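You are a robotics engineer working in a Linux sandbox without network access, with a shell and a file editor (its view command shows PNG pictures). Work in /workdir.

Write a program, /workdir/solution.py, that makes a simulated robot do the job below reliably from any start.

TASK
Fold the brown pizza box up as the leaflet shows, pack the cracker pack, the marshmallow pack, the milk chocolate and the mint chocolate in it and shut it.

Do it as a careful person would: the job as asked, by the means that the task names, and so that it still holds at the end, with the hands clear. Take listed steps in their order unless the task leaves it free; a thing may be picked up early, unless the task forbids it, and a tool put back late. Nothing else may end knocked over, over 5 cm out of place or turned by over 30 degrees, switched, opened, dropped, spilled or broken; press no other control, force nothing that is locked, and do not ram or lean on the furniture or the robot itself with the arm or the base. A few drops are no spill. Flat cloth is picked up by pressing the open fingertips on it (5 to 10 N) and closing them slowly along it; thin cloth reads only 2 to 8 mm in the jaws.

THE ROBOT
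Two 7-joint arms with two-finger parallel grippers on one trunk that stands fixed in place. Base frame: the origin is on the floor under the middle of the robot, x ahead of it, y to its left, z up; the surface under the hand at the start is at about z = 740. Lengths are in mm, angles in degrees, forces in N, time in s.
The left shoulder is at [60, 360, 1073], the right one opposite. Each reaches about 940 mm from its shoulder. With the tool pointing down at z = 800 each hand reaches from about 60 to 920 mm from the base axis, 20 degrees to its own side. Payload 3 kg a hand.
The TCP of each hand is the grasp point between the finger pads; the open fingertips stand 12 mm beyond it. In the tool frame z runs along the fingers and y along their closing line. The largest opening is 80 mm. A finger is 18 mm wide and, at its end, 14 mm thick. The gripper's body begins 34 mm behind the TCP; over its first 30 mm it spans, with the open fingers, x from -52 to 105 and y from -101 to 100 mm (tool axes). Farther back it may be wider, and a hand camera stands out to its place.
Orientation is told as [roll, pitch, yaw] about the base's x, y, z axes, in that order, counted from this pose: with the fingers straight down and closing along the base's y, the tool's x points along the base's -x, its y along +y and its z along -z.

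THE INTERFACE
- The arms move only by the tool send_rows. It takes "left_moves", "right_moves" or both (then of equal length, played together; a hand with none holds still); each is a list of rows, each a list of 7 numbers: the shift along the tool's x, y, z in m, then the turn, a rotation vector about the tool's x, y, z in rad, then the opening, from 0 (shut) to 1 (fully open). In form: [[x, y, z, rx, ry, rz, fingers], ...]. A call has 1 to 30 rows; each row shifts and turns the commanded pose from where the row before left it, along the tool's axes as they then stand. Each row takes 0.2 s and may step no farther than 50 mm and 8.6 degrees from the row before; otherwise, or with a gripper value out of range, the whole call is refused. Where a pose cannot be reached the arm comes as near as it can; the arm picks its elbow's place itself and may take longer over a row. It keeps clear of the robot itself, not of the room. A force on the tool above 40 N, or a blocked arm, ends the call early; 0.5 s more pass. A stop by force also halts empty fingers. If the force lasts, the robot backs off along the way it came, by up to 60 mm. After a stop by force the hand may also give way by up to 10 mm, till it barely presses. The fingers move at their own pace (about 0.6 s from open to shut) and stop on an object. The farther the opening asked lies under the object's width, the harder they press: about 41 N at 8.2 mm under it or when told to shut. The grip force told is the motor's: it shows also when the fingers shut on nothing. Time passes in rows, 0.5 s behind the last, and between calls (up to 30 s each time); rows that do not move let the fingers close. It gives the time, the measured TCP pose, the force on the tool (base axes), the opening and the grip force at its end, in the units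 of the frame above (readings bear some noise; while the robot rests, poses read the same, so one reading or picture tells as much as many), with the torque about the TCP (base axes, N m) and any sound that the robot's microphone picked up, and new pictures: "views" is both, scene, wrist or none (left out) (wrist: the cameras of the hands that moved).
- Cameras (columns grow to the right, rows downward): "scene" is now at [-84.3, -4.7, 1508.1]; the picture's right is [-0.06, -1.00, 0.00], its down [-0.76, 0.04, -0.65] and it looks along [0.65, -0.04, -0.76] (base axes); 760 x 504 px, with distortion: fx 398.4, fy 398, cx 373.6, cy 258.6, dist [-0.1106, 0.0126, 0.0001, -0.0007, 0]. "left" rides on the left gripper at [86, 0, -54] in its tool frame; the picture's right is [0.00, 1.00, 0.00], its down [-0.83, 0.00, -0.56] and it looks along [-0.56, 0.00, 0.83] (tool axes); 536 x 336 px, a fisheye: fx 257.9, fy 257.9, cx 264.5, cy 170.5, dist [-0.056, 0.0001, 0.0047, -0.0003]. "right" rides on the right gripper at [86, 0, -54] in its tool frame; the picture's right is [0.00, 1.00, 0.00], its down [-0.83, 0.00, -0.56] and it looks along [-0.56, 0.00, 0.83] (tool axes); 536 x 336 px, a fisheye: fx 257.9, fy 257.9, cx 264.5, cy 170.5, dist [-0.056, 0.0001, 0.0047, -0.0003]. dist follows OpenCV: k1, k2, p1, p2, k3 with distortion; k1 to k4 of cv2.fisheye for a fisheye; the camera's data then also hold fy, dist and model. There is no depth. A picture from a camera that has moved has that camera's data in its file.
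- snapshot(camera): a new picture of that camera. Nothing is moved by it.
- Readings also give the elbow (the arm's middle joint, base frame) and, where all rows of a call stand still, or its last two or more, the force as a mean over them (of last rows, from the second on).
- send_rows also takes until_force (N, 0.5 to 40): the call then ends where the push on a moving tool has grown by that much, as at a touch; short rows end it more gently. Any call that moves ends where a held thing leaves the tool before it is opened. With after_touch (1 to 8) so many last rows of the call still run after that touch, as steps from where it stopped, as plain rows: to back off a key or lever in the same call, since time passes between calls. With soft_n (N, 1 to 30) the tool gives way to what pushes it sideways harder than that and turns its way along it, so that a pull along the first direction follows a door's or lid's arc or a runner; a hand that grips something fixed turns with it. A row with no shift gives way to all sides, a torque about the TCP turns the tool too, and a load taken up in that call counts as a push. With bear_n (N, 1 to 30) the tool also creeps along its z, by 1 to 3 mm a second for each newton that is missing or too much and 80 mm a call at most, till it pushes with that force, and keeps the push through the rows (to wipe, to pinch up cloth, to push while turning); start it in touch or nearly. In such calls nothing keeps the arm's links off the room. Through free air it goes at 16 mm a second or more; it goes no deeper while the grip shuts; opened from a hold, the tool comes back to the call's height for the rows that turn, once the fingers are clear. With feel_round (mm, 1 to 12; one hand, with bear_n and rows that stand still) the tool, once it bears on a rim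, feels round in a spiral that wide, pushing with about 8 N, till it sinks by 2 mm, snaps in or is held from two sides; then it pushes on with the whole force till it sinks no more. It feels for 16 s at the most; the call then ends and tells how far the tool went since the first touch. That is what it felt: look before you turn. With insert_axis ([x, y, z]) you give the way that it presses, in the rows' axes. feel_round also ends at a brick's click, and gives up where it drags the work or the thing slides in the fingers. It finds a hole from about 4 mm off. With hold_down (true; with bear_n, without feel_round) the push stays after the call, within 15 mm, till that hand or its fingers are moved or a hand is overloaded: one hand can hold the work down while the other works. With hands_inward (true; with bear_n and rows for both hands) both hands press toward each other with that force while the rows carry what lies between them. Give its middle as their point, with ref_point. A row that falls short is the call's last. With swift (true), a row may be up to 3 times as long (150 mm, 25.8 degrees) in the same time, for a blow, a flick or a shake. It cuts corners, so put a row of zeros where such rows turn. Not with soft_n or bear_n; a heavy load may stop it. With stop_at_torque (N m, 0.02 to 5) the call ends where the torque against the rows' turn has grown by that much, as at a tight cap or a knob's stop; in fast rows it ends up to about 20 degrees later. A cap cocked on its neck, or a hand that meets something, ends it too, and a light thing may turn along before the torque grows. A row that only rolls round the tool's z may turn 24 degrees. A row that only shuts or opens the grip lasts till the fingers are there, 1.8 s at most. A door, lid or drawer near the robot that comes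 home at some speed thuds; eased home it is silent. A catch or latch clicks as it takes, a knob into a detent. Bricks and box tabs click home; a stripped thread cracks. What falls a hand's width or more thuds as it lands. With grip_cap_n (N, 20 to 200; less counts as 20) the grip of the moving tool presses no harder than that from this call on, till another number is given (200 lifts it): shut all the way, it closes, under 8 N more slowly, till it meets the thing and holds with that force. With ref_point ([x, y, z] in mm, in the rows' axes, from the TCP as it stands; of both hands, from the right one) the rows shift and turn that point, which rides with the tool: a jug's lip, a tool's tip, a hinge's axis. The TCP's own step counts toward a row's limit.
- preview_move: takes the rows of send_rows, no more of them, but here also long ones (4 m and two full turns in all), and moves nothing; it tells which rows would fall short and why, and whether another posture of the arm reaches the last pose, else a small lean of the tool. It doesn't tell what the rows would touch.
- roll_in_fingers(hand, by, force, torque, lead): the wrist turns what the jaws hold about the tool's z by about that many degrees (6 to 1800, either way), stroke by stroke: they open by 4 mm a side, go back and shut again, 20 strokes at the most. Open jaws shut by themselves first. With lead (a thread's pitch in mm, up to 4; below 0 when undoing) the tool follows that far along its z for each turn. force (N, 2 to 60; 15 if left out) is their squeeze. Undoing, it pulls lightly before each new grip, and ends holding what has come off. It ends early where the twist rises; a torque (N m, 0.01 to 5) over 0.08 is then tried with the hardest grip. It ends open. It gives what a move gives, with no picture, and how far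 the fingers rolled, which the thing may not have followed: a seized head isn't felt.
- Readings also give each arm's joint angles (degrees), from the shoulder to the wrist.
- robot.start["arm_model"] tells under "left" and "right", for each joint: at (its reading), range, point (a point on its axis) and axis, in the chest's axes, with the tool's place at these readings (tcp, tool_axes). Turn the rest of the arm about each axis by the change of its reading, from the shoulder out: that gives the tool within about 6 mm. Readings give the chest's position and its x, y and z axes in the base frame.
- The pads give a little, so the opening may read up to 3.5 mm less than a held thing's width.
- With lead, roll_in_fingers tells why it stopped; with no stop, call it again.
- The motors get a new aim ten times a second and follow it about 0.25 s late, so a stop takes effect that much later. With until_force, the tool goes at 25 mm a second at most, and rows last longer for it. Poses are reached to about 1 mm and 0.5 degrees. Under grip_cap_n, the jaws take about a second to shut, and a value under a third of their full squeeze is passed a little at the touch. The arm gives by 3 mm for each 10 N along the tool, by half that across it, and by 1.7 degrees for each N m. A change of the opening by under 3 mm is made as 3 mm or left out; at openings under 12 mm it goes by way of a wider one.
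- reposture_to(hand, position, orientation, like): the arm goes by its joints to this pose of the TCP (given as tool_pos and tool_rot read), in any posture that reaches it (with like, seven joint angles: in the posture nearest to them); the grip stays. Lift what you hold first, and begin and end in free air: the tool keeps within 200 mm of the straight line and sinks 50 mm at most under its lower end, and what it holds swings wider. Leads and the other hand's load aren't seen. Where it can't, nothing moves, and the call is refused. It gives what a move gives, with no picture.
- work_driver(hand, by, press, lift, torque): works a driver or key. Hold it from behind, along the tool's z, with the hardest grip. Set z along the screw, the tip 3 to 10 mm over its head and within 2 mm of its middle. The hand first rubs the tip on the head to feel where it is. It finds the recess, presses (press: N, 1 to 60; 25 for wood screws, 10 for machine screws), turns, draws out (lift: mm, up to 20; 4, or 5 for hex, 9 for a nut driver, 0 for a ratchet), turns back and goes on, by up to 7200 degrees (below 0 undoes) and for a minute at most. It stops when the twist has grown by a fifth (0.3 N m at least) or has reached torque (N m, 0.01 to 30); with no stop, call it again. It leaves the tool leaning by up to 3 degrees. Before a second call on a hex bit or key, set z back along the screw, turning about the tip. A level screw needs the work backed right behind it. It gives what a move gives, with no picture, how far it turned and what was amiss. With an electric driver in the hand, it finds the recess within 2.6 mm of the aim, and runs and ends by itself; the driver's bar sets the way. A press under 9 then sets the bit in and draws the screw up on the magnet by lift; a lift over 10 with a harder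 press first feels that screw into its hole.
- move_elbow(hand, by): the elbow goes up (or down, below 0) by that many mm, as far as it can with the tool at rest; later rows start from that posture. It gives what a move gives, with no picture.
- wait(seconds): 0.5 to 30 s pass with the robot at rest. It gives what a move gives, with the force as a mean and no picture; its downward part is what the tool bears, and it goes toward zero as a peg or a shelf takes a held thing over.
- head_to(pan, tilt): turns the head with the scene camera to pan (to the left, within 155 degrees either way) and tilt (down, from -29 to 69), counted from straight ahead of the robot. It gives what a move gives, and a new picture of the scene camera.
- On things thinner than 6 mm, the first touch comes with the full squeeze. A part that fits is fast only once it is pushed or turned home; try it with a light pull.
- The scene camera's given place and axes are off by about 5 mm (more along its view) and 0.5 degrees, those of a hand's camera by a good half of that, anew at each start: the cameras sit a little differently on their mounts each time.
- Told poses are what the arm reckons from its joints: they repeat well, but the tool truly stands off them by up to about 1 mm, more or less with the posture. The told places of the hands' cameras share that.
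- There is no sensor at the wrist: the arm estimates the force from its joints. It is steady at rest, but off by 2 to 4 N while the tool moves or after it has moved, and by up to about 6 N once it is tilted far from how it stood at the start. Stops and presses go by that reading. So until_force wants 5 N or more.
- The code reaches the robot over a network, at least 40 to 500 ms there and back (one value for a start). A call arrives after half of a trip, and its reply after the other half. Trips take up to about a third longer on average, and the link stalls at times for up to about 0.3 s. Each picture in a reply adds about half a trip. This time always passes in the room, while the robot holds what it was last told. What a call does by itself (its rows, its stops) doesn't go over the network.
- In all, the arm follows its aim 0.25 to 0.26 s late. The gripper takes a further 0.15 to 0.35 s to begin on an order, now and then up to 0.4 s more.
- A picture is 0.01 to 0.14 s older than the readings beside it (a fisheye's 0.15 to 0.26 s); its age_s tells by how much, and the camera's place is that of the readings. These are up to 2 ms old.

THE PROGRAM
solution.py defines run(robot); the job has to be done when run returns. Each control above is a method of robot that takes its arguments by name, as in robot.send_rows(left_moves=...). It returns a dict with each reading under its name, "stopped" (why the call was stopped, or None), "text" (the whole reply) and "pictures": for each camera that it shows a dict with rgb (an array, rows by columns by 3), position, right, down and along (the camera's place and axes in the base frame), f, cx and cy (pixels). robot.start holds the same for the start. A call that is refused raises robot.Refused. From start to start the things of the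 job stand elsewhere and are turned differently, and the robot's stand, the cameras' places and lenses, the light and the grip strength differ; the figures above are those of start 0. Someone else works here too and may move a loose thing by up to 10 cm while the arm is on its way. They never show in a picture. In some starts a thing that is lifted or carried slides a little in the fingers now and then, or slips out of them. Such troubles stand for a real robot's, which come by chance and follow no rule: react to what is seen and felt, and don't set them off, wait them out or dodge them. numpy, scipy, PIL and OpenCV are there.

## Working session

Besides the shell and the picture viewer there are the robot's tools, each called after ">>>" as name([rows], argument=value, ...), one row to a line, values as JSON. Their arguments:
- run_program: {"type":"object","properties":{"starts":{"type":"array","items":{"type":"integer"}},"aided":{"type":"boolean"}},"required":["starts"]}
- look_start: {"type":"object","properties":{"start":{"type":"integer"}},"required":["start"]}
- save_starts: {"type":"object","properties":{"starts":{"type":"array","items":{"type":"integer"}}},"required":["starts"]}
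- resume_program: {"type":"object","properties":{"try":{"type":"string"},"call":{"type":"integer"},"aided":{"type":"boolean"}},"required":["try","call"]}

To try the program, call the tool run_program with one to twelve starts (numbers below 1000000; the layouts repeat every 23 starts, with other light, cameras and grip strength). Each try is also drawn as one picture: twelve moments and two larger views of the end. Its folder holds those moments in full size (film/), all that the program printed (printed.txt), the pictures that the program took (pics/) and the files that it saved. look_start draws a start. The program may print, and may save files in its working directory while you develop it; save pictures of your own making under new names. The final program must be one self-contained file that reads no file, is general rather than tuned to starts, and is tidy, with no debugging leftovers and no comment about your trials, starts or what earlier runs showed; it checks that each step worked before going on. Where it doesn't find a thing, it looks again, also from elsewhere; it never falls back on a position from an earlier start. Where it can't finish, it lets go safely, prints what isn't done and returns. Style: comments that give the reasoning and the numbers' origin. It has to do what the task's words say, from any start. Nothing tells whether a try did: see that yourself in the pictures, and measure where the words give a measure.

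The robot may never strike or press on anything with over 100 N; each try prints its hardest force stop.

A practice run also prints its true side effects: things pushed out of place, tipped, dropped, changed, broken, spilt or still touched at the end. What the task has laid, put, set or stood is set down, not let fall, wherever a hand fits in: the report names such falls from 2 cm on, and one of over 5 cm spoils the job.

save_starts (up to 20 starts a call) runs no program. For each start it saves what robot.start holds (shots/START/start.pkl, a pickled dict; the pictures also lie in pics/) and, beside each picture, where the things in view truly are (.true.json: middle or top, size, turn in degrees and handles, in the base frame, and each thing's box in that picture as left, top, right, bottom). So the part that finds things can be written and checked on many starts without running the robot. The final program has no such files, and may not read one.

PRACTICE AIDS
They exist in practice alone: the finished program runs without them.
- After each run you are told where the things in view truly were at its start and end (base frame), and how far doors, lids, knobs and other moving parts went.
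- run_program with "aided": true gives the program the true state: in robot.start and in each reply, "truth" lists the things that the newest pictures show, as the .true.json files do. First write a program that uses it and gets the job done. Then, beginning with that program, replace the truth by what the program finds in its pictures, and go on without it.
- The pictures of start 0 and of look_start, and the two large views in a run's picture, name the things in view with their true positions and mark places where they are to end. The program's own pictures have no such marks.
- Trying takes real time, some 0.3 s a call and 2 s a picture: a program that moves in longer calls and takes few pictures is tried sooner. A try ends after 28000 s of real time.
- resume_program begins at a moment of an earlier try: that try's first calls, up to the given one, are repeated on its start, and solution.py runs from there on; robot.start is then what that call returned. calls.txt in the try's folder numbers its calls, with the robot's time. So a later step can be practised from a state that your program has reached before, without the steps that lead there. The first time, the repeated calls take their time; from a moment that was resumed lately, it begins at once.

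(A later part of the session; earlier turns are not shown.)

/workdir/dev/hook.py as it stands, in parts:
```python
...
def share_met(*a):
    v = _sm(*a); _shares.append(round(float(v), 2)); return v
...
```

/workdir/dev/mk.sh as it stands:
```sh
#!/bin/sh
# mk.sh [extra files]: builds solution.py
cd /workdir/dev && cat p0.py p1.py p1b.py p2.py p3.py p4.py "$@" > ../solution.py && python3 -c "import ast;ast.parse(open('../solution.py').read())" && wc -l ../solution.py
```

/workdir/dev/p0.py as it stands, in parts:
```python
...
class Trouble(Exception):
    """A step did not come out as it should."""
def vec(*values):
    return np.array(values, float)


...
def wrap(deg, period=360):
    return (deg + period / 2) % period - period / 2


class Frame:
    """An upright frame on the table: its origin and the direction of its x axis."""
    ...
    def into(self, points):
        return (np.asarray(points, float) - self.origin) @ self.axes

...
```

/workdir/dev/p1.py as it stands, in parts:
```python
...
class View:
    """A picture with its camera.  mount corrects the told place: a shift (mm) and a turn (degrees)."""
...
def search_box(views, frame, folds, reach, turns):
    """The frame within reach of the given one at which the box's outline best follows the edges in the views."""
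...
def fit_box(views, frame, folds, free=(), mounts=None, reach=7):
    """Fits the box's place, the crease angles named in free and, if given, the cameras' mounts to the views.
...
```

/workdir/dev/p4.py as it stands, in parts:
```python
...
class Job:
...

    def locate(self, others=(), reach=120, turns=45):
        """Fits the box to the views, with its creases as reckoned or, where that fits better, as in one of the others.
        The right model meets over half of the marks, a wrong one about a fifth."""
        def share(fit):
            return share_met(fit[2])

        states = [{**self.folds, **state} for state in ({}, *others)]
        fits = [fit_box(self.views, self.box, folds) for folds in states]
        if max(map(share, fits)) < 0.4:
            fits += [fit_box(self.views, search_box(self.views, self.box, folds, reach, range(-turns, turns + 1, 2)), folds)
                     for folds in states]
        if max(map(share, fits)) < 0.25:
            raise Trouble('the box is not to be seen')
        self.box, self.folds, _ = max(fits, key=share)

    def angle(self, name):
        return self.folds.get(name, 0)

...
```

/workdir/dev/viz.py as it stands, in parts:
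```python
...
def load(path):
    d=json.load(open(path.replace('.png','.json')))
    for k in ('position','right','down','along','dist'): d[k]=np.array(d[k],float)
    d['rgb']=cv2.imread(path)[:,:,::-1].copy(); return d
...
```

```bash
cd /workdir; for r in 057_start49 057_start53 057_start62; do echo == $r; awk '/>> fold_wings/{c=1} />> fold_flap/{c=0} c' runs/$r/log.txt | cut -c1-170 | sed -e 's/ est .*//; s/ o0.0//g' | grep -v snapshot | awk '/>> buckle/{b=1} />> rims_stand/{b=0} b' | tail -22; done
```

```text
== 057_start49
189 t428 L6R6 | [-116, 226, 35] F[-3, 0, 2] | [116, 228, 35] F[2, 0, 2] 
190 t429 L3R3 | [-123, 226, 39] F[0, 2, -1] | [123, 228, 39] F[0, 0, 0] 
191 t431 L2R2 | [-128, 226, 36] F[0, 1, 0] | [128, 228, 35] F[-2, 1, 0] 
192 t433 L6R6 | [-121, 226, 16] F[-1, 1, -1] | [121, 228, 16] F[0, 1, 1] 
193 t434 L3R3 | [-119, 226, 22] F[-2, 2, 0] | [120, 229, 21] F[2, 0, -2] 
        >> push_over left
      MOVED brown pizza box [476, -64, 742] [479, -79, 748] since 193 tilt 5
194 t441 L30 | [-69, 229, 29] F[-24, 0, 2] | [127, 231, 28] F[18, -2, 13] 
195 t443 L3 | [-64, 229, 29] F[-3, 1, 4] | [125, 231, 27] F[1, 1, -2] stopped in row 3 (right hand): the force on the tool passed its limit at 40
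      MOVED brown pizza box [477, -76, 742] [475, -68, 742] since 195 tilt 0
196 t444 L5R5 | [-59, 228, 23] F[-6, 1, 4] | [121, 228, 22] F[5, 1, 2] 
197 t448 wait  | [-59, 227, 22] F[-5, 1, 3] | [121, 228, 22] F[5, 1, 2] 
198 t451 L9 | [-84, 227, 42] F[-1, 0, 0] | [119, 227, 21] F[0, 0, -1] 
199 t453 L7 | [-85, 227, 14] F[-2, 0, 0] | [119, 227, 21] F[0, 0, -1] 
        >> push_over right
200 t460 R30 | [-87, 228, 14] F[-5, 1, 2] | [61, 227, 29] F[5, 1, 1] 
201 t462 R3 | [-87, 228, 14] F[-5, 1, 2] | [58, 228, 24] F[5, -1, 2] 
202 t466 wait  | [-87, 228, 14] F[-5, 1, 1] | [58, 228, 24] F[5, -1, 2] 
203 t468 R9 | [-85, 227, 14] F[-1, 1, 0] | [84, 227, 42] F[1, 0, -1] 
204 t471 R7 | [-86, 227, 14] F[0, 0, 0] | [85, 227, 14] F[1, 0, 0] 
205 t473 L8R8 | [-129, 227, 23] F[0, -1, 1] | [128, 227, 23] F[-1, 1, -1] 
206 t475 L2R2 | [-129, 226, 101] F[-1, 1, 1] | [128, 227, 101] F[0, 0, 0] 
== 057_start53
216 t429 L2R2 | [-121, 230, 21] F[-22, -1, 1] | [121, 229, 20] F[23, 0, 2] 
217 t430 L1R1 | [-121, 230, 21] F[-22, -1, 1] | [121, 230, 20] F[24, 0, 2] 
218 t435 L20R20 | [-102, 230, 49] F[-9, 0, 8] | [104, 229, 48] F[12, 0, 13] 
219 t436 L6R6 | [-116, 227, 37] F[1, -2, 1] | [117, 227, 35] F[0, 0, 1] 
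220 t438 L3R3 | [-123, 227, 40] F[2, -1, -1] | [124, 227, 39] F[0, 1, 1] 
221 t439 L2R2 | [-129, 227, 36] F[0, -1, 1] | [129, 227, 36] F[0, 1, 1] 
222 t441 L6R6 | [-122, 228, 17] F[-1, -2, -1] | [122, 227, 17] F[1, 1, 0] 
223 t442 L3R3 | [-119, 228, 23] F[-1, 0, -1] | [120, 227, 22] F[2, 1, 0] 
        >> push_over left
224 t449 L30 | [-61, 228, 31] F[-4, 1, 3] | [121, 228, 22] F[5, 1, 2] 
225 t450 L3 | [-58, 228, 26] F[-4, 1, 3] | [121, 228, 22] F[4, 1, 2] 
226 t454 wait  | [-58, 228, 26] F[-4, 1, 2] | [121, 228, 22] F[4, 1, 2] 
227 t456 L9 | [-83, 227, 45] F[0, -2, -1] | [120, 227, 22] F[1, 0, 1] 
228 t458 L7 | [-85, 228, 18] F[0, -2, 1] | [120, 227, 22] F[1, 0, 1] 
        >> push_over right
229 t465 R30 | [-88, 228, 17] F[-6, -1, 1] | [62, 228, 29] F[4, 2, 2] 
230 t466 R3 | [-88, 228, 17] F[-6, -1, 1] | [59, 228, 25] F[4, 2, 3] 
231 t470 wait  | [-88, 228, 17] F[-5, -1, 1] | [59, 228, 25] F[4, 2, 2] 
232 t473 R9 | [-85, 227, 17] F[-1, -1, 0] | [84, 227, 43] F[0, -1, 0] 
233 t475 R7 | [-85, 227, 17] F[0, -2, 0] | [86, 227, 16] F[1, 1, 1] 
234 t477 L8R8 | [-128, 227, 26] F[2, 0, -1] | [128, 227, 25] F[0, 1, 0] 
235 t478 L2R2 | [-128, 228, 104] F[1, 0, -1] | [129, 228, 102] F[2, 0, 1] 
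== 057_start62
200 t403 L2R2 | [-121, 230, 20] F[-23, -2, 0] | [121, 228, 21] F[21, -4, 1] 
201 t404 L1R1 | [-121, 230, 20] F[-25, -1, 0] | [121, 229, 22] F[22, -3, 2] 
202 t409 L20R20 | [-103, 230, 48] F[-14, 1, 8] | [103, 229, 48] F[10, -1, 7] 
203 t411 L6R6 | [-115, 228, 35] F[-1, 1, 0] | [116, 227, 37] F[-2, -3, -1] 
204 t412 L3R3 | [-123, 227, 40] F[0, 1, -1] | [123, 226, 40] F[0, -1, -1] 
205 t413 L2R2 | [-128, 228, 36] F[0, -1, 0] | [128, 226, 37] F[-2, -2, 1] 
206 t415 L6R6 | [-120, 227, 17] F[0, 1, -1] | [121, 227, 18] F[0, -2, -1] 
207 t416 L3R3 | [-119, 228, 22] F[-3, 1, -1] | [119, 226, 23] F[1, -3, -2] 
        >> push_over left
208 t423 L30 | [-60, 227, 30] F[-6, 0, 4] | [120, 227, 24] F[5, -3, 1] 
209 t424 L3 | [-57, 228, 24] F[-5, 0, 5] | [120, 227, 23] F[5, -3, 1] 
210 t428 wait  | [-57, 228, 24] F[-4, 0, 4] | [120, 227, 23] F[5, -3, 1] 
211 t430 L9 | [-83, 228, 43] F[0, 0, -1] | [118, 226, 23] F[0, -2, -1] 
212 t433 L7 | [-85, 227, 16] F[-4, 1, 1] | [119, 226, 23] F[2, -2, 0] 
        >> push_over right
213 t439 R30 | [-86, 228, 16] F[-5, 0, 1] | [61, 227, 30] F[3, -1, 0] 
214 t441 R3 | [-86, 228, 16] F[-5, 0, 1] | [58, 227, 26] F[3, -2, 1] 
215 t444 wait  | [-86, 228, 16] F[-5, 0, 1] | [58, 227, 25] F[3, -2, 1] 
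216 t447 R9 | [-84, 227, 16] F[-2, 1, 0] | [83, 226, 44] F[0, -3, 0] 
217 t449 R7 | [-84, 227, 16] F[-2, 1, 0] | [85, 227, 17] F[-1, -4, 1] 
218 t451 L8R8 | [-127, 228, 25] F[0, -1, 0] | [128, 226, 26] F[-1, -3, -2] 
219 t452 L2R2 | [-127, 227, 103] F[-2, 1, -2] | [128, 226, 104] F[-1, -2, -1] 
```

```bash
cd /workdir; cat > /tmp/t2.py <<'E'
import pickle,time,sys,glob
exec(open('/workdir/dev/vt.py').read())
def apart(a, b, lever=200): return np.linalg.norm(a.origin - b.origin) + lever * abs(math.radians(wrap(a.yaw - b.yaw)))
for f in sorted(glob.glob('/workdir/runs/05[57]_*/looks.pkl'))[int(sys.argv[1])::2]:
    L=pickle.load(open(f,'rb')); sh=[]
    for l in L[1:]:
        if not l['pics']: continue
        views=[View(n,p,l['mounts'][n]) for n,p in l['pics']]
        fr=Frame(*l['box']); fo=l['folds']
        f1,_,c1=fit_box(views,fr,fo); s1=share_met(c1); sh.append(round(float(s1),2))
        if s1>0.6: continue
        f2,_,c2=fit_box(views,search_box(views,fr,fo,120,range(-45,46,2)),fo); s2=share_met(c2)
        b=l['truth'].get('brown pizza box')
        if apart(f1,f2)>4: print('   ',f.split('/')[3],l['n'],l['step'][0],len(views),round(s1,2),round(s2,2),'apart',round(apart(f1,f2)),'err',b and np.round(f1.into(vec(*b['centre']))[:2]),b and np.round(f2.into(vec(*b['centre']))[:2]),flush=True)
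    print(f.split('/')[3],sh,flush=True)
E
(OMP_NUM_THREADS=1 python3 /tmp/t2.py 0 > /tmp/o0 & OMP_NUM_THREADS=1 python3 /tmp/t2.py 1 > /tmp/o1; wait); cat /tmp/o0 /tmp/o1
```

```text
055_start1 [0.8, 0.78, 0.7, 0.74, 0.67, 0.73, 0.63, 0.65, 0.79, 0.83, 0.8, 0.8, 0.64, 0.62]
055_start14 [0.86, 0.84, 0.78, 0.75, 0.71, 0.71, 0.63, 0.65, 0.59, 0.57, 0.69, 0.7, 0.67, 0.65]
    057_start48 343 pack 1 0.58 0.18 apart 12 err [-1.  0.] [ 3. -8.]
    057_start48 390 pack 1 0.52 0.14 apart 71 err [1. 0.] [-29.  10.]
057_start48 [0.81, 0.81, 0.75, 0.71, 0.68, 0.76, 0.74, 0.67, 0.57, 0.51, 0.58, 0.53, 0.51, 0.52, 0.51, 0.69]
    057_start51 97 set_out 2 0.05 0.09 apart 250 err [65. 87.] [-5.  6.]
    057_start51 105 set_out 3 0.05 0.12 apart 211 err [67. 89.] [ 59. -54.]
057_start51 [0.8, 0.05, 0.05]
057_start55 [0.86, 0.86, 0.82, 0.76, 0.75, 0.82, 0.77, 0.73, 0.73, 0.82, 0.8, 0.75, 0.72, 0.6]
057_start65 [0.79, 0.87, 0.85, 0.74, 0.74, 0.76, 0.65, 0.71, 0.67, 0.69, 0.58, 0.56, 0.65, 0.69]
055_start11 [0.81, 0.83, 0.8, 0.71, 0.73, 0.68, 0.6, 0.61, 0.52, 0.54, 0.63, 0.52, 0.57, 0.52, 0.72]
055_start21 [0.87, 0.86, 0.82, 0.76, 0.75, 0.69, 0.61, 0.72, 0.64, 0.61, 0.73, 0.54, 0.56, 0.59, 0.6, 0.62, 0.62]
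057_start49 [0.87, 0.85, 0.79, 0.77, 0.7, 0.84, 0.72, 0.72, 0.62, 0.6, 0.51, 0.58, 0.63, 0.69]
057_start53 [0.81, 0.8, 0.79, 0.75, 0.7, 0.79, 0.67, 0.65, 0.66, 0.72, 0.67, 0.63, 0.63, 0.69]
057_start62 [0.83, 0.86, 0.78, 0.77, 0.71, 0.79, 0.7, 0.66, 0.65, 0.69, 0.68, 0.65, 0.67, 0.72]
    057_start68 231 fold_wings 2 0.42 0.68 apart 31 err [-28.   0.] [1. 0.]
057_start68 [0.83, 0.81, 0.71, 0.7, 0.71, 0.77, 0.42, 0.56, 0.72, 0.79, 0.74, 0.65, 0.62, 0.61, 0.59, 0.64]
```

```bash
cd /workdir; python3 - <<'E'
s=open('dev/p4.py').read()
a=s.index("    def locate(self"); b=s.index("    def angle(self")
s=s[:a]+'''    def locate(self, others=(), reach=120, turns=45):
        """Fits the box to the views, from where it should be and from where a search finds it, with its creases as
        reckoned or as in one of the others.  The right model meets over half of the marks, a wrong one about a fifth."""
        def share(fit):
            return share_met(fit[2])

        best = max((fit_box(self.views, start, folds) for folds in [{**self.folds, **state} for state in ({}, *others)]
                    for start in (self.box, search_box(self.views, self.box, folds, reach, range(-turns, turns + 1, 2)))),
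                   key=share)
        if share(best) < 0.25:
            raise Trouble('the box is not to be seen')
        self.box, self.folds, _ = best

'''+s[b:]
open('dev/p4.py','w').write(s)
E
dev/mk.sh hook.py; python3 dev/dryjob.py 5 8 2>&1 | tail -8
```

```text
1806 ../solution.py
5 t741 mar/l0>(764,110) cra/r5>(620,174) min/l2>(724,230) mil/l3>(652,78) [turn_ears g15 e0 39l4] [turn_ears g15 e0 18r4] [lower_lid g73 e0 0l6] [tuck_flap g95 e280 0l6] [look g98 e291 0l6]
8 t715 mil/l1>(724,142) min/l1>(804,182) mar/l0>(732,270) [turn_ears g15 e0 39l4] [turn_ears g15 e0 18r4] [lower_lid g73 e0 0l6] [tuck_flap g62 e277 0l6] [look g99 e286 0l6]
```

>>> run_program(starts=[74,31,33,35,36,38,41,43], aided=true)

```text
start 74: the program ran to its end; ended at 852 s after 407 calls; force stops 1, the hardest at 40 N; side effects: none; picture: runs/058_start74/film.png
truly, at the start (base frame, mm): brown pizza box middle [541.0, -104.0, 741.0], turned -148.0 degrees; cracker pack middle [870.0, -77.0, 751.0], turned 175.0 degrees; brown pizza box inside top [542.0, -106.0, 743.0], turned -148.0 degrees; marshmallow pack middle [750.0, 28.0, 752.0], turned 122.0 degrees; milk chocolate middle [648.0, 98.0, 748.0], turned 11.0 degrees; mint chocolate middle [717.0, 220.0, 748.0], turned -72.0 degrees; brown pizza box right lid wing middle [575.0, -336.0, 741.0], turned to 0.0 degrees (shut 90.0, open 0.0); brown pizza box right back ear middle [510.0, -250.0, 741.0], turned to 0.0 degrees (shut 90.0, open 0.0); brown pizza box lid middle [652.0, -284.0, 741.0], turned to 0.0 degrees (shut 90.0, open 0.0); brown pizza box back wall middle [598.0, -196.0, 741.0], turned to -0.0 degrees (shut 90.0, open 0.0); brown pizza box right side middle [453.0, -159.0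, 741.0], turned to -0.0 degrees (shut 90.0, open 0.0); brown pizza box lid flap middle [704.0, -367.0, 741.0], turned to 0.0 degrees (shut 90.0, open 0.0); brown pizza box left lid wing middle [733.0, -237.0, 741.0], turned to 0.0 degrees (shut 90.0, open 0.0); brown pizza box inner wall middle [455.0, 34.0, 741.0], turned to 0.0 degrees (shut 90.0, open 0.0); brown pizza box left back ear middle [685.0, -142.0, 741.0], turned to 0.0 degrees (shut 90.0, open 0.0); brown pizza box left front ear middle [570.0, 43.0, 741.0], turned to -0.0 degrees (shut 90.0, open 0.0)
truly, at the end (base frame, mm): brown pizza box middle [449.0, -72.0, 741.0], turned -89.0 degrees; brown pizza box inside top [450.0, -72.0, 743.0], turned -89.0 degrees; brown pizza box right lid wing middle [454.0, -147.0, 770.0], turned to 88.5 degrees (shut 90.0, open 0.0); brown pizza box right side middle [450.0, -151.0, 766.0], turned to 89.4 degrees (shut 90.0, open 0.0); brown pizza box lid middle [456.0, -72.0, 788.0], turned to 93.5 degrees (shut 90.0, open 0.0); brown pizza box wall top middle [368.0, -73.0, 790.0], turned to 87.0 degrees (shut 90.0, open 0.0); brown pizza box back wall middle [534.0, -71.0, 766.0], turned to 87.4 degrees (shut 90.0, open 0.0); brown pizza box lid flap middle [376.0, -73.0, 768.0], turned to 86.2 degrees (shut 90.0, open 0.0); brown pizza box inner wall middle [372.0, -73.0, 766.0], turned to 92.2 degrees (shut 90.0, open 0.0); brown pizza box front wall middle [364.0, -73.0, 766.0], turned to 89.4 degrees (shut 90.0, open 0.0)
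truly, parts that move: brown pizza box right lid wing turns from 90 (shut) to 0 (open) degrees: 0 at the start, 0 to 154.3 on the way, 88.5 at the end; brown pizza box right back ear turns from 90 (shut) to 0 (open) degrees: 0 at the start, -6.6 to 146.9 on the way, 89.5 at the end; brown pizza box lid turns from 90 (shut) to 0 (open) degrees: 0 at the start, -1 to 93.5 on the way, 93.5 at the end; brown pizza box back wall turns from 90 (shut) to 0 (open) degrees: -0 at the start, -1.2 to 90.5 on the way, 87.4 at the end; brown pizza box right side turns from 90 (shut) to 0 (open) degrees: -0 at the start, -0 to 139 on the way, 89.4 at the end; brown pizza box lid flap turns from 90 (shut) to 0 (open) degrees: 0 at the start, 0 to 99.2 on the way, 86.2 at the end; brown pizza box left lid wing turns from 90 (shut) to 0 (open) degrees: 0 at the start, 0 to 155.1 on the way, 88.9 at the end; brown pizza box inner wall turns from 90 (shut) to 0 (open) degrees: 0 at the start, -0.1 to 109.5 on the way, 92.2 at the end
survey 13 t20; set_out 112 t213; fold_sides 144 t298; fold_ears 178 t371; 208 ['roll_in'] stopped in row 4 (left hand): the held thing left the tool; 
210 ['roll_in'] stopped in row 1 (left hand): the held thing left the tool; 
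214 ['roll_in'] stopped in row 1 (left hand): the force on the tool passed i
fold_front 225 t471; fold_wings 261 t546; fold_flap 297 t617; pack 364 t751; shut 403 t838; The box is folded, packed and shut.
let_go 405 t844;

start 31: the program ran to its end; ended at 802 s after 371 calls; force stops 0; side effects: none; picture: runs/058_start31/film.png
truly, at the start (base frame, mm): brown pizza box middle [574.0, -74.0, 741.0], turned -132.0 degrees; cracker pack middle [624.0, 204.0, 751.0], turned -176.0 degrees; brown pizza box inside top [575.0, -75.0, 743.0], turned -132.0 degrees; marshmallow pack middle [767.0, 38.0, 752.0], turned 145.0 degrees; milk chocolate middle [710.0, 141.0, 748.0], turned -150.0 degrees; mint chocolate middle [826.0, 150.0, 748.0], turned 108.0 degrees; brown pizza box right back ear middle [586.0, -222.0, 741.0], turned to 0.0 degrees (shut 90.0, open 0.0); brown pizza box right side middle [505.0, -151.0, 741.0], turned to 0.0 degrees (shut 90.0, open 0.0); brown pizza box back wall middle [655.0, -146.0, 741.0], turned to -0.0 degrees (shut 90.0, open 0.0); brown pizza box right lid wing middle [673.0, -286.0, 741.0], turned to 0.0 degrees (shut 90.0, open 0.0); brown pizza box right front ear middle [423.0, -78.0, 741.0], turned to -0.0 degrees (shut 90.0, open 0.0); brown pizza box lid middle [732.0, -214.0, 741.0], turned to 0.0 degrees (shut 90.0, open 0.0); brown pizza box front wall middle [493.0, -2.0, 741.0], turned to -0.0 degrees (shut 90.0, open 0.0); brown pizza box left back ear middle [723.0, -68.0, 741.0], turned to 0.0 degrees (shut 90.0, open 0.0); brown pizza box left front ear middle [560.0, 76.0, 741.0], turned to -0.0 degrees (shut 90.0, open 0.0); brown pizza box left side middle [642.0, 3.0, 741.0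], turned to 0.0 degrees (shut 90.0, open 0.0)
truly, at the end (base frame, mm): brown pizza box inside top [465.0, -95.0, 743.0], turned -89.0 degrees; brown pizza box right lid wing middle [469.0, -169.0, 770.0], turned to 88.5 degrees (shut 90.0, open 0.0); brown pizza box right side middle [465.0, -174.0, 766.0], turned to 89.3 degrees (shut 90.0, open 0.0); brown pizza box lid middle [470.0, -94.0, 788.0], turned to 93.4 degrees (shut 90.0, open 0.0); brown pizza box wall top middle [382.0, -96.0, 790.0], turned to 86.5 degrees (shut 90.0, open 0.0); brown pizza box lid flap middle [390.0, -96.0, 768.0], turned to 86.3 degrees (shut 90.0, open 0.0); brown pizza box inner wall middle [386.0, -96.0, 766.0], turned to 92.7 degrees (shut 90.0, open 0.0); brown pizza box back wall middle [548.0, -93.0, 766.0], turned to 87.4 degrees (shut 90.0, open 0.0); brown pizza box front wall middle [379.0, -96.0, 766.0], turned to 89.4 degrees (shut 90.0, open 0.0)
truly, parts that move: brown pizza box right back ear turns from 90 (shut) to 0 (open) degrees: 0 at the start, -9.9 to 148.1 on the way, 89.5 at the end; brown pizza box right side turns from 90 (shut) to 0 (open) degrees: 0 at the start, 0 to 140.8 on the way, 89.3 at the end; brown pizza box back wall turns from 90 (shut) to 0 (open) degrees: -0 at the start, -1.2 to 90.5 on the way, 87.4 at the end; brown pizza box right lid wing turns from 90 (shut) to 0 (open) degrees: 0 at the start, 0 to 154.1 on the way, 88.5 at the end; brown pizza box right front ear turns from 90 (shut) to 0 (open) degrees: -0 at the start, -9.6 to 148.1 on the way, 89.6 at the end; brown pizza box lid turns from 90 (shut) to 0 (open) degrees: 0 at the start, -1.2 to 93.4 on the way, 93.4 at the end; brown pizza box front wall turns from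 90 (shut) to 0 (open) degrees: -0 at the start, -0 to 91.1 on the way, 89.4 at the end; brown pizza box left back ear turns from 90 (shut) to 0 (open) degrees: 0 at the start, -8.2 to 147.1 on the way, 89.5 at the end
survey 13 t22; set_out 79 t148; fold_sides 110 t233; fold_ears 144 t309; 176 ['roll_in'] stopped in row 4 (left hand): the held thing left the tool; 
fold_front 189 t408; fold_wings 225 t488; fold_flap 261 t564; pack 328 t703; shut 367 t788; The box is folded, packed and shut.
let_go 369 t794;

start 33: the program ran to its end; ended at 739 s after 370 calls; force stops 0; side effects: none; picture: runs/058_start33/film.png
truly, at the start (base frame, mm): brown pizza box middle [507.0, -164.0, 741.0], turned -113.0 degrees; cracker pack middle [822.0, 70.0, 751.0], turned 51.0 degrees; brown pizza box inside top [508.0, -164.0, 743.0], turned -113.0 degrees; marshmallow pack middle [701.0, 135.0, 752.0], turned -178.0 degrees; milk chocolate middle [547.0, 24.0, 748.0], turned -66.0 degrees; mint chocolate middle [528.0, 121.0, 748.0], turned -133.0 degrees; brown pizza box right side middle [467.0, -259.0, 741.0], turned to 0.0 degrees (shut 90.0, open 0.0); brown pizza box back wall middle [607.0, -206.0, 741.0], turned to -0.0 degrees (shut 90.0, open 0.0); brown pizza box right back ear middle [566.0, -300.0, 741.0], turned to 0.0 degrees (shut 90.0, open 0.0); brown pizza box left side middle [547.0, -69.0, 741.0], turned to -0.0 degrees (shut 90.0, open 0.0); brown pizza box front wall middle [407.0, -122.0, 741.0], turned to -0.0 degrees (shut 90.0, open 0.0); brown pizza box left back ear middle [646.0, -111.0, 741.0], turned to 0.0 degrees (shut 90.0, open 0.0); brown pizza box right front ear middle [366.0, -216.0, 741.0], turned to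 -0.0 degrees (shut 90.0, open 0.0); brown pizza box wall top middle [382.0, -111.0, 741.0], turned to -0.0 degrees (shut 90.0, open 0.0); brown pizza box left front ear middle [446.0, -26.0, 741.0], turned to -0.0 degrees (shut 90.0, open 0.0); brown pizza box inner wall middle [357.0, -101.0, 741.0], turned to -0.0 degrees (shut 90.0, open 0.0)
truly, at the end (base frame, mm): brown pizza box inside top [446.0, -121.0, 743.0], turned -90.0 degrees; brown pizza box right lid wing middle [449.0, -196.0, 769.0], turned to 88.8 degrees (shut 90.0, open 0.0); brown pizza box right side middle [445.0, -201.0, 766.0], turned to 89.4 degrees (shut 90.0, open 0.0); brown pizza box lid middle [452.0, -121.0, 788.0], turned to 93.7 degrees (shut 90.0, open 0.0); brown pizza box wall top middle [363.0, -122.0, 790.0], turned to 85.9 degrees (shut 90.0, open 0.0); brown pizza box back wall middle [530.0, -121.0, 766.0], turned to 87.4 degrees (shut 90.0, open 0.0); brown pizza box lid flap middle [372.0, -122.0, 767.0], turned to 86.0 degrees (shut 90.0, open 0.0); brown pizza box inner wall middle [367.0, -122.0, 766.0], turned to 93.2 degrees (shut 90.0, open 0.0); brown pizza box front wall middle [360.0, -122.0, 766.0], turned to 89.4 degrees (shut 90.0, open 0.0); brown pizza box left lid wing middle [448.0, -46.0, 769.0], turned to 88.3 degrees (shut 90.0, open 0.0)
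truly, parts that move: brown pizza box right side turns from 90 (shut) to 0 (open) degrees: 0 at the start, 0 to 139.9 on the way, 89.4 at the end; brown pizza box back wall turns from 90 (shut) to 0 (open) degrees: -0 at the start, -1.1 to 90.5 on the way, 87.4 at the end; brown pizza box right back ear turns from 90 (shut) to 0 (open) degrees: 0 at the start, -8 to 147.8 on the way, 89.5 at the end; brown pizza box left side turns from 90 (shut) to 0 (open) degrees: -0 at the start, -0 to 140 on the way, 89.4 at the end; brown pizza box front wall turns from 90 (shut) to 0 (open) degrees: -0 at the start, -0 to 91.2 on the way, 89.4 at the end; brown pizza box left back ear turns from 90 (shut) to 0 (open) degrees: 0 at the start, -8.2 to 146.7 on the way, 89.5 at the end; brown pizza box right front ear turns from 90 (shut) to 0 (open) degrees: -0 at the start, -7.7 to 148.5 on the way, 89.6 at the end; brown pizza box wall top turns from 90 (shut) to 0 (open) degrees: -0 at the start, -0 to 97.3 on the way, 85.9 at the end
survey 13 t20; 37 ['lay_aside'] stopped in row 5 (left hand): the held thing left the tool; 
The cracker pack slipped out.
set_out 77 t135; fold_sides 109 t216; fold_ears 143 t286; 175 ['roll_in'] stopped in row 4 (left hand): the held thing left the tool; 
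fold_front 188 t378; fold_wings 224 t452; fold_flap 260 t522; pack 327 t644; shut 366 t726; The box is folded, packed and shut.
let_go 368 t732;

start 35: the program ran to its end; ended at 716 s after 371 calls; force stops 0; side effects: none; picture: runs/058_start35/film.png
truly, at the start (base frame, mm): brown pizza box middle [554.0, -113.0, 741.0], turned -139.0 degrees; cracker pack middle [813.0, -21.0, 751.0], turned -138.0 degrees; brown pizza box inside top [555.0, -115.0, 743.0], turned -139.0 degrees; marshmallow pack middle [694.0, 20.0, 752.0], turned -173.0 degrees; milk chocolate middle [639.0, 167.0, 748.0], turned -98.0 degrees; mint chocolate middle [547.0, 111.0, 748.0], turned -155.0 degrees; brown pizza box right lid wing middle [624.0, -336.0, 741.0], turned to 0.0 degrees (shut 90.0, open 0.0); brown pizza box lid middle [692.0, -273.0, 741.0], turned to 0.0 degrees (shut 90.0, open 0.0); brown pizza box back wall middle [625.0, -195.0, 741.0], turned to -0.0 degrees (shut 90.0, open 0.0); brown pizza box right back ear middle [547.0, -262.0, 741.0], turned to 0.0 degrees (shut 90.0, open 0.0); brown pizza box lid flap middle [757.0, -347.0, 741.0], turned to 0.0 degrees (shut 90.0, open 0.0); brown pizza box left lid wing middle [765.0, -214.0, 741.0], turned to 0.0 degrees (shut 90.0, open 0.0); brown pizza box left back ear middle [702.0, -127.0, 741.0], turned to 0.0 degrees (shut 90.0, open 0.0); leaflet middle [862.0, -431.0, 873.0], turned -135.0 degrees; brown pizza box right side middle [476.0, -181.0, 741.0], turned to 0.0 degrees (shut 90.0, open 0.0); brown pizza box left front ear middle [559.0, 37.0, 741.0], turned to -0.0 degrees (shut 90.0, open 0.0)
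truly, at the end (base frame, mm): brown pizza box inside top [439.0, -77.0, 743.0], turned -89.0 degrees; brown pizza box right lid wing middle [443.0, -152.0, 769.0], turned to 88.8 degrees (shut 90.0, open 0.0); brown pizza box right side middle [438.0, -157.0, 766.0], turned to 89.4 degrees (shut 90.0, open 0.0); brown pizza box lid middle [445.0, -77.0, 788.0], turned to 93.6 degrees (shut 90.0, open 0.0); brown pizza box wall top middle [357.0, -78.0, 790.0], turned to 88.6 degrees (shut 90.0, open 0.0); brown pizza box back wall middle [523.0, -77.0, 766.0], turned to 87.4 degrees (shut 90.0, open 0.0); brown pizza box lid flap middle [365.0, -78.0, 767.0], turned to 86.0 degrees (shut 90.0, open 0.0); brown pizza box inner wall middle [360.0, -78.0, 766.0], turned to 90.6 degrees (shut 90.0, open 0.0); brown pizza box front wall middle [353.0, -78.0, 766.0], turned to 89.4 degrees (shut 90.0, open 0.0); leaflet middle [862.0, -431.0, 873.0], turned -135.0 degrees
truly, parts that move: brown pizza box right lid wing turns from 90 (shut) to 0 (open) degrees: 0 at the start, 0 to 156 on the way, 88.8 at the end; brown pizza box lid turns from 90 (shut) to 0 (open) degrees: 0 at the start, -1.1 to 93.6 on the way, 93.6 at the end; brown pizza box back wall turns from 90 (shut) to 0 (open) degrees: -0 at the start, -1.1 to 90.5 on the way, 87.4 at the end; brown pizza box right back ear turns from 90 (shut) to 0 (open) degrees: 0 at the start, -8.9 to 148.1 on the way, 89.5 at the end; brown pizza box lid flap turns from 90 (shut) to 0 (open) degrees: 0 at the start, 0 to 98.8 on the way, 86 at the end; brown pizza box left lid wing turns from 90 (shut) to 0 (open) degrees: 0 at the start, 0 to 155.3 on the way, 88.5 at the end; brown pizza box left back ear turns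 from 90 (shut) to 0 (open) degrees: 0 at the start, -10.1 to 148.5 on the way, 89.5 at the end; brown pizza box right side turns from 90 (shut) to 0 (open) degrees: 0 at the start, 0 to 140.4 on the way, 89.4 at the end
survey 13 t19; set_out 80 t140; fold_sides 111 t216; fold_ears 145 t284; 177 ['roll_in'] stopped in row 4 (left hand): the held thing left the tool; 
fold_front 190 t375; fold_wings 225 t444; fold_flap 261 t508; pack 328 t627; shut 367 t704; The box is folded, packed and shut.
let_go 369 t709;

start 36: the program ran to its end; ended at 704 s after 364 calls; force stops 0; side effects: none; picture: runs/058_start36/film.png
truly, at the start (base frame, mm): brown pizza box middle [542.0, -115.0, 741.0], turned -142.0 degrees; cracker pack middle [821.0, -51.0, 751.0], turned -45.0 degrees; brown pizza box inside top [543.0, -116.0, 743.0], turned -142.0 degrees; marshmallow pack middle [721.0, 11.0, 752.0], turned -46.0 degrees; milk chocolate middle [679.0, 158.0, 748.0], turned -72.0 degrees; mint chocolate middle [565.0, 131.0, 748.0], turned -14.0 degrees; brown pizza box lid middle [673.0, -280.0, 741.0], turned to 0.0 degrees (shut 90.0, open 0.0); brown pizza box right lid wing middle [602.0, -340.0, 741.0], turned to 0.0 degrees (shut 90.0, open 0.0); brown pizza box back wall middle [609.0, -200.0, 741.0], turned to -0.0 degrees (shut 90.0, open 0.0); brown pizza box right back ear middle [528.0, -263.0, 741.0], turned to 0.0 degrees (shut 90.0, open 0.0); brown pizza box lid flap middle [734.0, -357.0, 741.0], turned to 0.0 degrees (shut 90.0, open 0.0); brown pizza box left lid wing middle [748.0, -225.0, 741.0], turned to 0.0 degrees (shut 90.0, open 0.0); brown pizza box left back ear middle [690.0, -135.0, 741.0], turned to 0.0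 degrees (shut 90.0, open 0.0); brown pizza box right side middle [461.0, -179.0, 741.0], turned to 0.0 degrees (shut 90.0, open 0.0); leaflet middle [909.0, -381.0, 873.0], turned -135.0 degrees; brown pizza box left side middle [623.0, -51.0, 741.0], turned to 0.0 degrees (shut 90.0, open 0.0)
truly, at the end (base frame, mm): brown pizza box inside top [432.0, -74.0, 743.0], turned -90.0 degrees; brown pizza box right lid wing middle [435.0, -149.0, 771.0], turned to 88.6 degrees (shut 90.0, open 0.0); brown pizza box right side middle [431.0, -154.0, 766.0], turned to 89.2 degrees (shut 90.0, open 0.0); brown pizza box lid middle [438.0, -74.0, 789.0], turned to 92.7 degrees (shut 90.0, open 0.0); brown pizza box wall top middle [350.0, -75.0, 790.0], turned to 86.0 degrees (shut 90.0, open 0.0); brown pizza box back wall middle [516.0, -74.0, 766.0], turned to 87.4 degrees (shut 90.0, open 0.0); brown pizza box lid flap middle [358.0, -75.0, 770.0], turned to 86.9 degrees (shut 90.0, open 0.0); brown pizza box inner wall middle [353.0, -75.0, 766.0], turned to 93.1 degrees (shut 90.0, open 0.0); brown pizza box front wall middle [346.0, -75.0, 766.0], turned to 89.4 degrees (shut 90.0, open 0.0)
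truly, parts that move: brown pizza box lid turns from 90 (shut) to 0 (open) degrees: 0 at the start, -0.8 to 92.7 on the way, 92.7 at the end; brown pizza box right lid wing turns from 90 (shut) to 0 (open) degrees: 0 at the start, 0 to 155.8 on the way, 88.6 at the end; brown pizza box back wall turns from 90 (shut) to 0 (open) degrees: -0 at the start, -1.2 to 90.5 on the way, 87.4 at the end; brown pizza box right back ear turns from 90 (shut) to 0 (open) degrees: 0 at the start, -5.7 to 148 on the way, 89.5 at the end; brown pizza box lid flap turns from 90 (shut) to 0 (open) degrees: 0 at the start, 0 to 98.8 on the way, 86.9 at the end; brown pizza box left lid wing turns from 90 (shut) to 0 (open) degrees: 0 at the start, 0 to 153.5 on the way, 87.9 at the end; brown pizza box left back ear turns from 90 (shut) to 0 (open) degrees: 0 at the start, -8.7 to 147.9 on the way, 89.5 at the end; brown pizza box right side turns from 90 (shut) to 0 (open) degrees: 0 at the start, 0 to 138.4 on the way, 89.2 at the end
survey 13 t18; set_out 64 t106; fold_sides 95 t183; fold_ears 129 t251; 161 ['roll_in'] stopped in row 4 (left hand): the held thing left the tool; 
fold_front 181 t353; fold_wings 216 t424; fold_flap 254 t490; pack 321 t613; shut 360 t691; The box is folded, packed and shut.
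let_go 362 t697;

start 38: the program ran to its end; ended at 694 s after 364 calls; force stops 3, the hardest at 43 N; side effects: none; picture: runs/058_start38/film.png
truly, at the start (base frame, mm): brown pizza box middle [518.0, -94.0, 741.0], turned -110.0 degrees; cracker pack middle [852.0, 61.0, 751.0], turned 169.0 degrees; brown pizza box inside top [520.0, -95.0, 743.0], turned -110.0 degrees; marshmallow pack middle [705.0, 227.0, 752.0], turned -7.0 degrees; milk chocolate middle [610.0, 123.0, 748.0], turned -18.0 degrees; mint chocolate middle [694.0, 71.0, 748.0], turned 69.0 degrees; brown pizza box right side middle [483.0, -191.0, 741.0], turned to 0.0 degrees (shut 90.0, open 0.0); brown pizza box right back ear middle [584.0, -228.0, 741.0], turned to 0.0 degrees (shut 90.0, open 0.0); brown pizza box back wall middle [620.0, -131.0, 741.0], turned to -0.0 degrees (shut 90.0, open 0.0); brown pizza box right front ear middle [379.0, -154.0, 741.0], turned to -0.0 degrees (shut 90.0, open 0.0); brown pizza box front wall middle [416.0, -57.0, 741.0], turned to -0.0 degrees (shut 90.0, open 0.0); brown pizza box left side middle [553.0, 3.0, 741.0], turned to 0.0 degrees (shut 90.0, open 0.0); brown pizza box wall top middle [391.0, -48.0, 741.0], turned to -0.0 degrees (shut 90.0, open 0.0); brown pizza box left back ear middle [654.0, -35.0, 741.0], turned to 0.0 degrees (shut 90.0, open 0.0); brown pizza box right lid wing middle [688.0, -255.0, 741.0], turned to 0.0 degrees (shut 90.0, open 0.0); brown pizza box lid middle [717.0, -167.0, 741.0], turned to 0.0 degrees (shut 90.0, open 0.0)
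truly, at the end (base frame, mm): brown pizza box middle [453.0, -49.0, 741.0], turned -76.0 degrees; cracker pack middle [500.0, -39.0, 754.0], turned 104.0 degrees; brown pizza box inside top [454.0, -49.0, 743.0], turned -76.0 degrees; marshmallow pack middle [430.0, -55.0, 755.0], turned 15.0 degrees; milk chocolate middle [499.0, -42.0, 773.0], turned -76.0 degrees; mint chocolate middle [429.0, -55.0, 775.0], turned 15.0 degrees; brown pizza box right lid wing middle [544.0, -104.0, 854.0], turned to 88.5 degrees (shut 90.0, open 0.0); brown pizza box lid flap middle [512.0, -34.0, 947.0], turned to 24.6 degrees (shut 90.0, open 0.0); brown pizza box right side middle [472.0, -126.0, 766.0], turned to 89.0 degrees (shut 90.0, open 0.0); brown pizza box left lid wing middle [507.0, 42.0, 854.0], turned to 88.2 degrees (shut 90.0, open 0.0); brown pizza box lid middle [544.0, -26.0, 856.0], turned to 52.6 degrees (shut 90.0, open 0.0); brown pizza box wall top middle [374.0, -69.0, 790.0], turned to 86.7 degrees (shut 90.0, open 0.0); brown pizza box right back ear middle [546.0, -80.0, 766.0], turned to 86.4 degrees (shut 90.0, open 0.0); brown pizza box inner wall middle [378.0, -68.0, 766.0], turned to 92.5 degrees (shut 90.0, open 0.0); brown pizza box front wall middle [371.0, -70.0, 766.0], turned to 89.4 degrees (shut 90.0, open 0.0)
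truly, parts that move: brown pizza box right side turns from 90 (shut) to 0 (open) degrees: 0 at the start, 0 to 138.2 on the way, 89 at the end; brown pizza box right back ear turns from 90 (shut) to 0 (open) degrees: 0 at the start, -5.3 to 148.3 on the way, 86.4 at the end; brown pizza box back wall turns from 90 (shut) to 0 (open) degrees: -0 at the start, -1.1 to 90.5 on the way, 52 at the end; brown pizza box right front ear turns from 90 (shut) to 0 (open) degrees: -0 at the start, -5.1 to 147.1 on the way, 89.6 at the end; brown pizza box front wall turns from 90 (shut) to 0 (open) degrees: -0 at the start, -0 to 91.6 on the way, 89.4 at the end; brown pizza box left side turns from 90 (shut) to 0 (open) degrees: 0 at the start, 0 to 139.7 on the way, 89 at the end; brown pizza box wall top turns from 90 (shut) to 0 (open) degrees: -0 at the start, -0 to 98.4 on the way, 86.7 at the end; brown pizza box left back ear turns from 90 (shut) to 0 (open) degrees: 0 at the start, -7.5 to 147.6 on the way, 87.2 at the end
survey 13 t18; set_out 64 t100; fold_sides 96 t177; fold_ears 130 t244; 161 ['roll_in'] stopped in row 2 (left hand): the held thing left the tool; 
fold_front 175 t332; fold_wings 209 t402; fold_flap 246 t467; pack 313 t587; 342 ['tuck_flap'] stopped in row 16 (right hand): the force on the tool passed
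343 ['tuck_flap'] stopped in row 6 (left hand): the force on the tool passed i
344 ['tuck_flap'] stopped in row 6 (left hand): the force on the tool passed i
Letting go, since stopped in row 6 (left hand): the force on the tool passed its limit at 42 N (the readings are from after the stop); the commanded pose is now the measured one.
shut 360 t679; Stopped at shutting the lid: the box is not to be seen.  Not done: shutting the lid.
let_go 362 t687;

start 41: the program ran to its end; ended at 709 s after 374 calls; force stops 0; side effects: none; picture: runs/058_start41/film.png
truly, at the start (base frame, mm): brown pizza box middle [520.0, -98.0, 741.0], turned -119.0 degrees; cracker pack middle [846.0, -132.0, 751.0], turned 85.0 degrees; brown pizza box inside top [522.0, -99.0, 743.0], turned -119.0 degrees; marshmallow pack middle [788.0, 68.0, 752.0], turned 109.0 degrees; milk chocolate middle [681.0, 112.0, 748.0], turned -134.0 degrees; mint chocolate middle [764.0, 191.0, 748.0], turned 143.0 degrees; brown pizza box right lid wing middle [662.0, -284.0, 741.0], turned to 0.0 degrees (shut 90.0, open 0.0); brown pizza box right back ear middle [564.0, -240.0, 741.0], turned to 0.0 degrees (shut 90.0, open 0.0); brown pizza box lid middle [705.0, -201.0, 741.0], turned to 0.0 degrees (shut 90.0, open 0.0); brown pizza box left front ear middle [474.0, 46.0, 741.0], turned to -0.0 degrees (shut 90.0, open 0.0); brown pizza box back wall middle [615.0, -151.0, 741.0], turned to -0.0 degrees (shut 90.0, open 0.0); brown pizza box lid flap middle [790.0, -249.0, 741.0], turned to 0.0 degrees (shut 90.0, open 0.0); brown pizza box left side middle [571.0, -8.0, 741.0], turned to 0.0 degrees (shut 90.0, open 0.0); brown pizza box right side middle [470.0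, -188.0, 741.0], turned to 0.0 degrees (shut 90.0, open 0.0); brown pizza box left lid wing middle [753.0, -121.0, 741.0], turned to 0.0 degrees (shut 90.0, open 0.0); brown pizza box wall top middle [402.0, -32.0, 741.0], turned to -0.0 degrees (shut 90.0, open 0.0)
truly, at the end (base frame, mm): brown pizza box inside top [472.0, -117.0, 743.0], turned -90.0 degrees; brown pizza box right side middle [471.0, -196.0, 766.0], turned to 89.4 degrees (shut 90.0, open 0.0); brown pizza box right lid wing middle [475.0, -192.0, 769.0], turned to 89.2 degrees (shut 90.0, open 0.0); brown pizza box lid middle [478.0, -117.0, 788.0], turned to 93.9 degrees (shut 90.0, open 0.0); brown pizza box wall top middle [390.0, -118.0, 790.0], turned to 87.5 degrees (shut 90.0, open 0.0); brown pizza box lid flap middle [398.0, -118.0, 766.0], turned to 85.8 degrees (shut 90.0, open 0.0); brown pizza box inner wall middle [393.0, -118.0, 766.0], turned to 91.7 degrees (shut 90.0, open 0.0); brown pizza box front wall middle [386.0, -118.0, 766.0], turned to 89.4 degrees (shut 90.0, open 0.0); brown pizza box back wall middle [556.0, -117.0, 766.0], turned to 87.4 degrees (shut 90.0, open 0.0); brown pizza box left lid wing middle [475.0, -42.0, 769.0], turned to 88.4 degrees (shut 90.0, open 0.0)
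truly, parts that move: brown pizza box right lid wing turns from 90 (shut) to 0 (open) degrees: 0 at the start, 0 to 156.9 on the way, 89.2 at the end; brown pizza box right back ear turns from 90 (shut) to 0 (open) degrees: 0 at the start, -10 to 147.6 on the way, 89.5 at the end; brown pizza box lid turns from 90 (shut) to 0 (open) degrees: 0 at the start, -1.2 to 93.9 on the way, 93.9 at the end; brown pizza box left front ear turns from 90 (shut) to 0 (open) degrees: -0 at the start, -9.1 to 147.7 on the way, 89.6 at the end; brown pizza box back wall turns from 90 (shut) to 0 (open) degrees: -0 at the start, -1.2 to 90.5 on the way, 87.4 at the end; brown pizza box lid flap turns from 90 (shut) to 0 (open) degrees: 0 at the start, 0 to 95.4 on the way, 85.8 at the end; brown pizza box left side turns from 90 (shut) to 0 (open) degrees: 0 at the start, 0 to 140.6 on the way, 89.4 at the end; brown pizza box right side turns from 90 (shut) to 0 (open) degrees: 0 at the start, 0 to 140.9 on the way, 89.4 at the end
survey 13 t19; set_out 81 t131; fold_sides 112 t208; fold_ears 146 t276; 178 ['roll_in'] stopped in row 4 (left hand): the held thing left the tool; 
fold_front 191 t363; fold_wings 227 t435; fold_flap 264 t502; pack 331 t621; shut 370 t697; The box is folded, packed and shut.
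let_go 372 t702;

start 43: the program ran to its end; ended at 817 s after 397 calls; force stops 1, the hardest at 40 N; side effects: none; picture: runs/058_start43/film.png
truly, at the start (base frame, mm): brown pizza box middle [515.0, -88.0, 741.0], turned -141.0 degrees; cracker pack middle [881.0, 86.0, 751.0], turned 104.0 degrees; brown pizza box inside top [516.0, -89.0, 743.0], turned -141.0 degrees; marshmallow pack middle [684.0, 112.0, 752.0], turned -2.0 degrees; milk chocolate middle [775.0, -105.0, 748.0], turned 131.0 degrees; mint chocolate middle [630.0, 191.0, 748.0], turned -158.0 degrees; brown pizza box lid middle [647.0, -253.0, 741.0], turned to 0.0 degrees (shut 90.0, open 0.0); brown pizza box back wall middle [582.0, -172.0, 741.0], turned to -0.0 degrees (shut 90.0, open 0.0); brown pizza box right lid wing middle [576.0, -313.0, 741.0], turned to 0.0 degrees (shut 90.0, open 0.0); brown pizza box right back ear middle [501.0, -236.0, 741.0], turned to 0.0 degrees (shut 90.0, open 0.0); brown pizza box left lid wing middle [721.0, -197.0, 741.0], turned to 0.0 degrees (shut 90.0, open 0.0); brown pizza box left back ear middle [662.0, -108.0, 741.0], turned to 0.0 degrees (shut 90.0, open 0.0); brown pizza box lid flap middle [708.0, -330.0, 741.0], turned to 0.0 degrees (shut 90.0, open 0.0); brown pizza box left front ear middle [526.0, 62.0, 741.0], turned to -0.0 degrees (shut 90.0, open 0.0); brown pizza box right side middle [434.0, -152.0, 741.0], turned to 0.0 degrees (shut 90.0, open 0.0); brown pizza box left side middle [595.0, -23.0, 741.0], turned to 0.0 degrees (shut 90.0, open 0.0)
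truly, at the end (base frame, mm): brown pizza box inside top [446.0, -78.0, 743.0], turned -89.0 degrees; brown pizza box right side middle [446.0, -157.0, 766.0], turned to 89.5 degrees (shut 90.0, open 0.0); brown pizza box right lid wing middle [450.0, -153.0, 769.0], turned to 88.2 degrees (shut 90.0, open 0.0); brown pizza box lid middle [451.0, -78.0, 787.0], turned to 94.0 degrees (shut 90.0, open 0.0); brown pizza box wall top middle [363.0, -80.0, 790.0], turned to 87.2 degrees (shut 90.0, open 0.0); brown pizza box back wall middle [529.0, -76.0, 766.0], turned to 87.5 degrees (shut 90.0, open 0.0); brown pizza box lid flap middle [372.0, -80.0, 766.0], turned to 85.7 degrees (shut 90.0, open 0.0); brown pizza box inner wall middle [367.0, -80.0, 766.0], turned to 92.0 degrees (shut 90.0, open 0.0); brown pizza box front wall middle [360.0, -80.0, 766.0], turned to 89.4 degrees (shut 90.0, open 0.0)
truly, parts that move: brown pizza box lid turns from 90 (shut) to 0 (open) degrees: 0 at the start, -1.2 to 94 on the way, 94 at the end; brown pizza box back wall turns from 90 (shut) to 0 (open) degrees: -0 at the start, -1.2 to 90.5 on the way, 87.5 at the end; brown pizza box right lid wing turns from 90 (shut) to 0 (open) degrees: 0 at the start, 0 to 153.4 on the way, 88.2 at the end; brown pizza box right back ear turns from 90 (shut) to 0 (open) degrees: 0 at the start, -8.3 to 148.1 on the way, 89.5 at the end; brown pizza box left lid wing turns from 90 (shut) to 0 (open) degrees: 0 at the start, 0 to 154.2 on the way, 88.4 at the end; brown pizza box left back ear turns from 90 (shut) to 0 (open) degrees: 0 at the start, -9 to 148.6 on the way, 89.5 at the end; brown pizza box lid flap turns from 90 (shut) to 0 (open) degrees: 0 at the start, 0 to 96.3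 on the way, 85.7 at the end; brown pizza box left front ear turns from 90 (shut) to 0 (open) degrees: -0 at the start, -8.7 to 149 on the way, 89.6 at the end
survey 13 t21; 64 ['look']  (row 11: the arm would meet the other arm; short by 8.0 mm and 1.0 degrees)
65 ['look']   (row 1: the arm would meet the other arm; short by 6.0 mm and 1.0 degrees)
72 ['feel_table'] stopped in row 8 (right hand): the force on the tool passed 
set_out 85 t161; fold_sides 118 t244; fold_ears 152 t317; 179 ['roll_in'] stopped in row 4 (left hand): the held thing left the tool; 
184 ['roll_in'] stopped in row 4 (left hand): the held thing left the tool; 
186 ['roll_in'] stopped in row 4 (left hand): the held thing left the tool; 
fold_front 199 t416; fold_wings 234 t491; fold_flap 272 t564; 315 ['lay_in'] stopped in row 3 (left hand): the held thing left the tool; 
The milk chocolate slipped out.
pack 354 t720; shut 393 t804; The box is folded, packed and shut.
let_go 395 t810;
```

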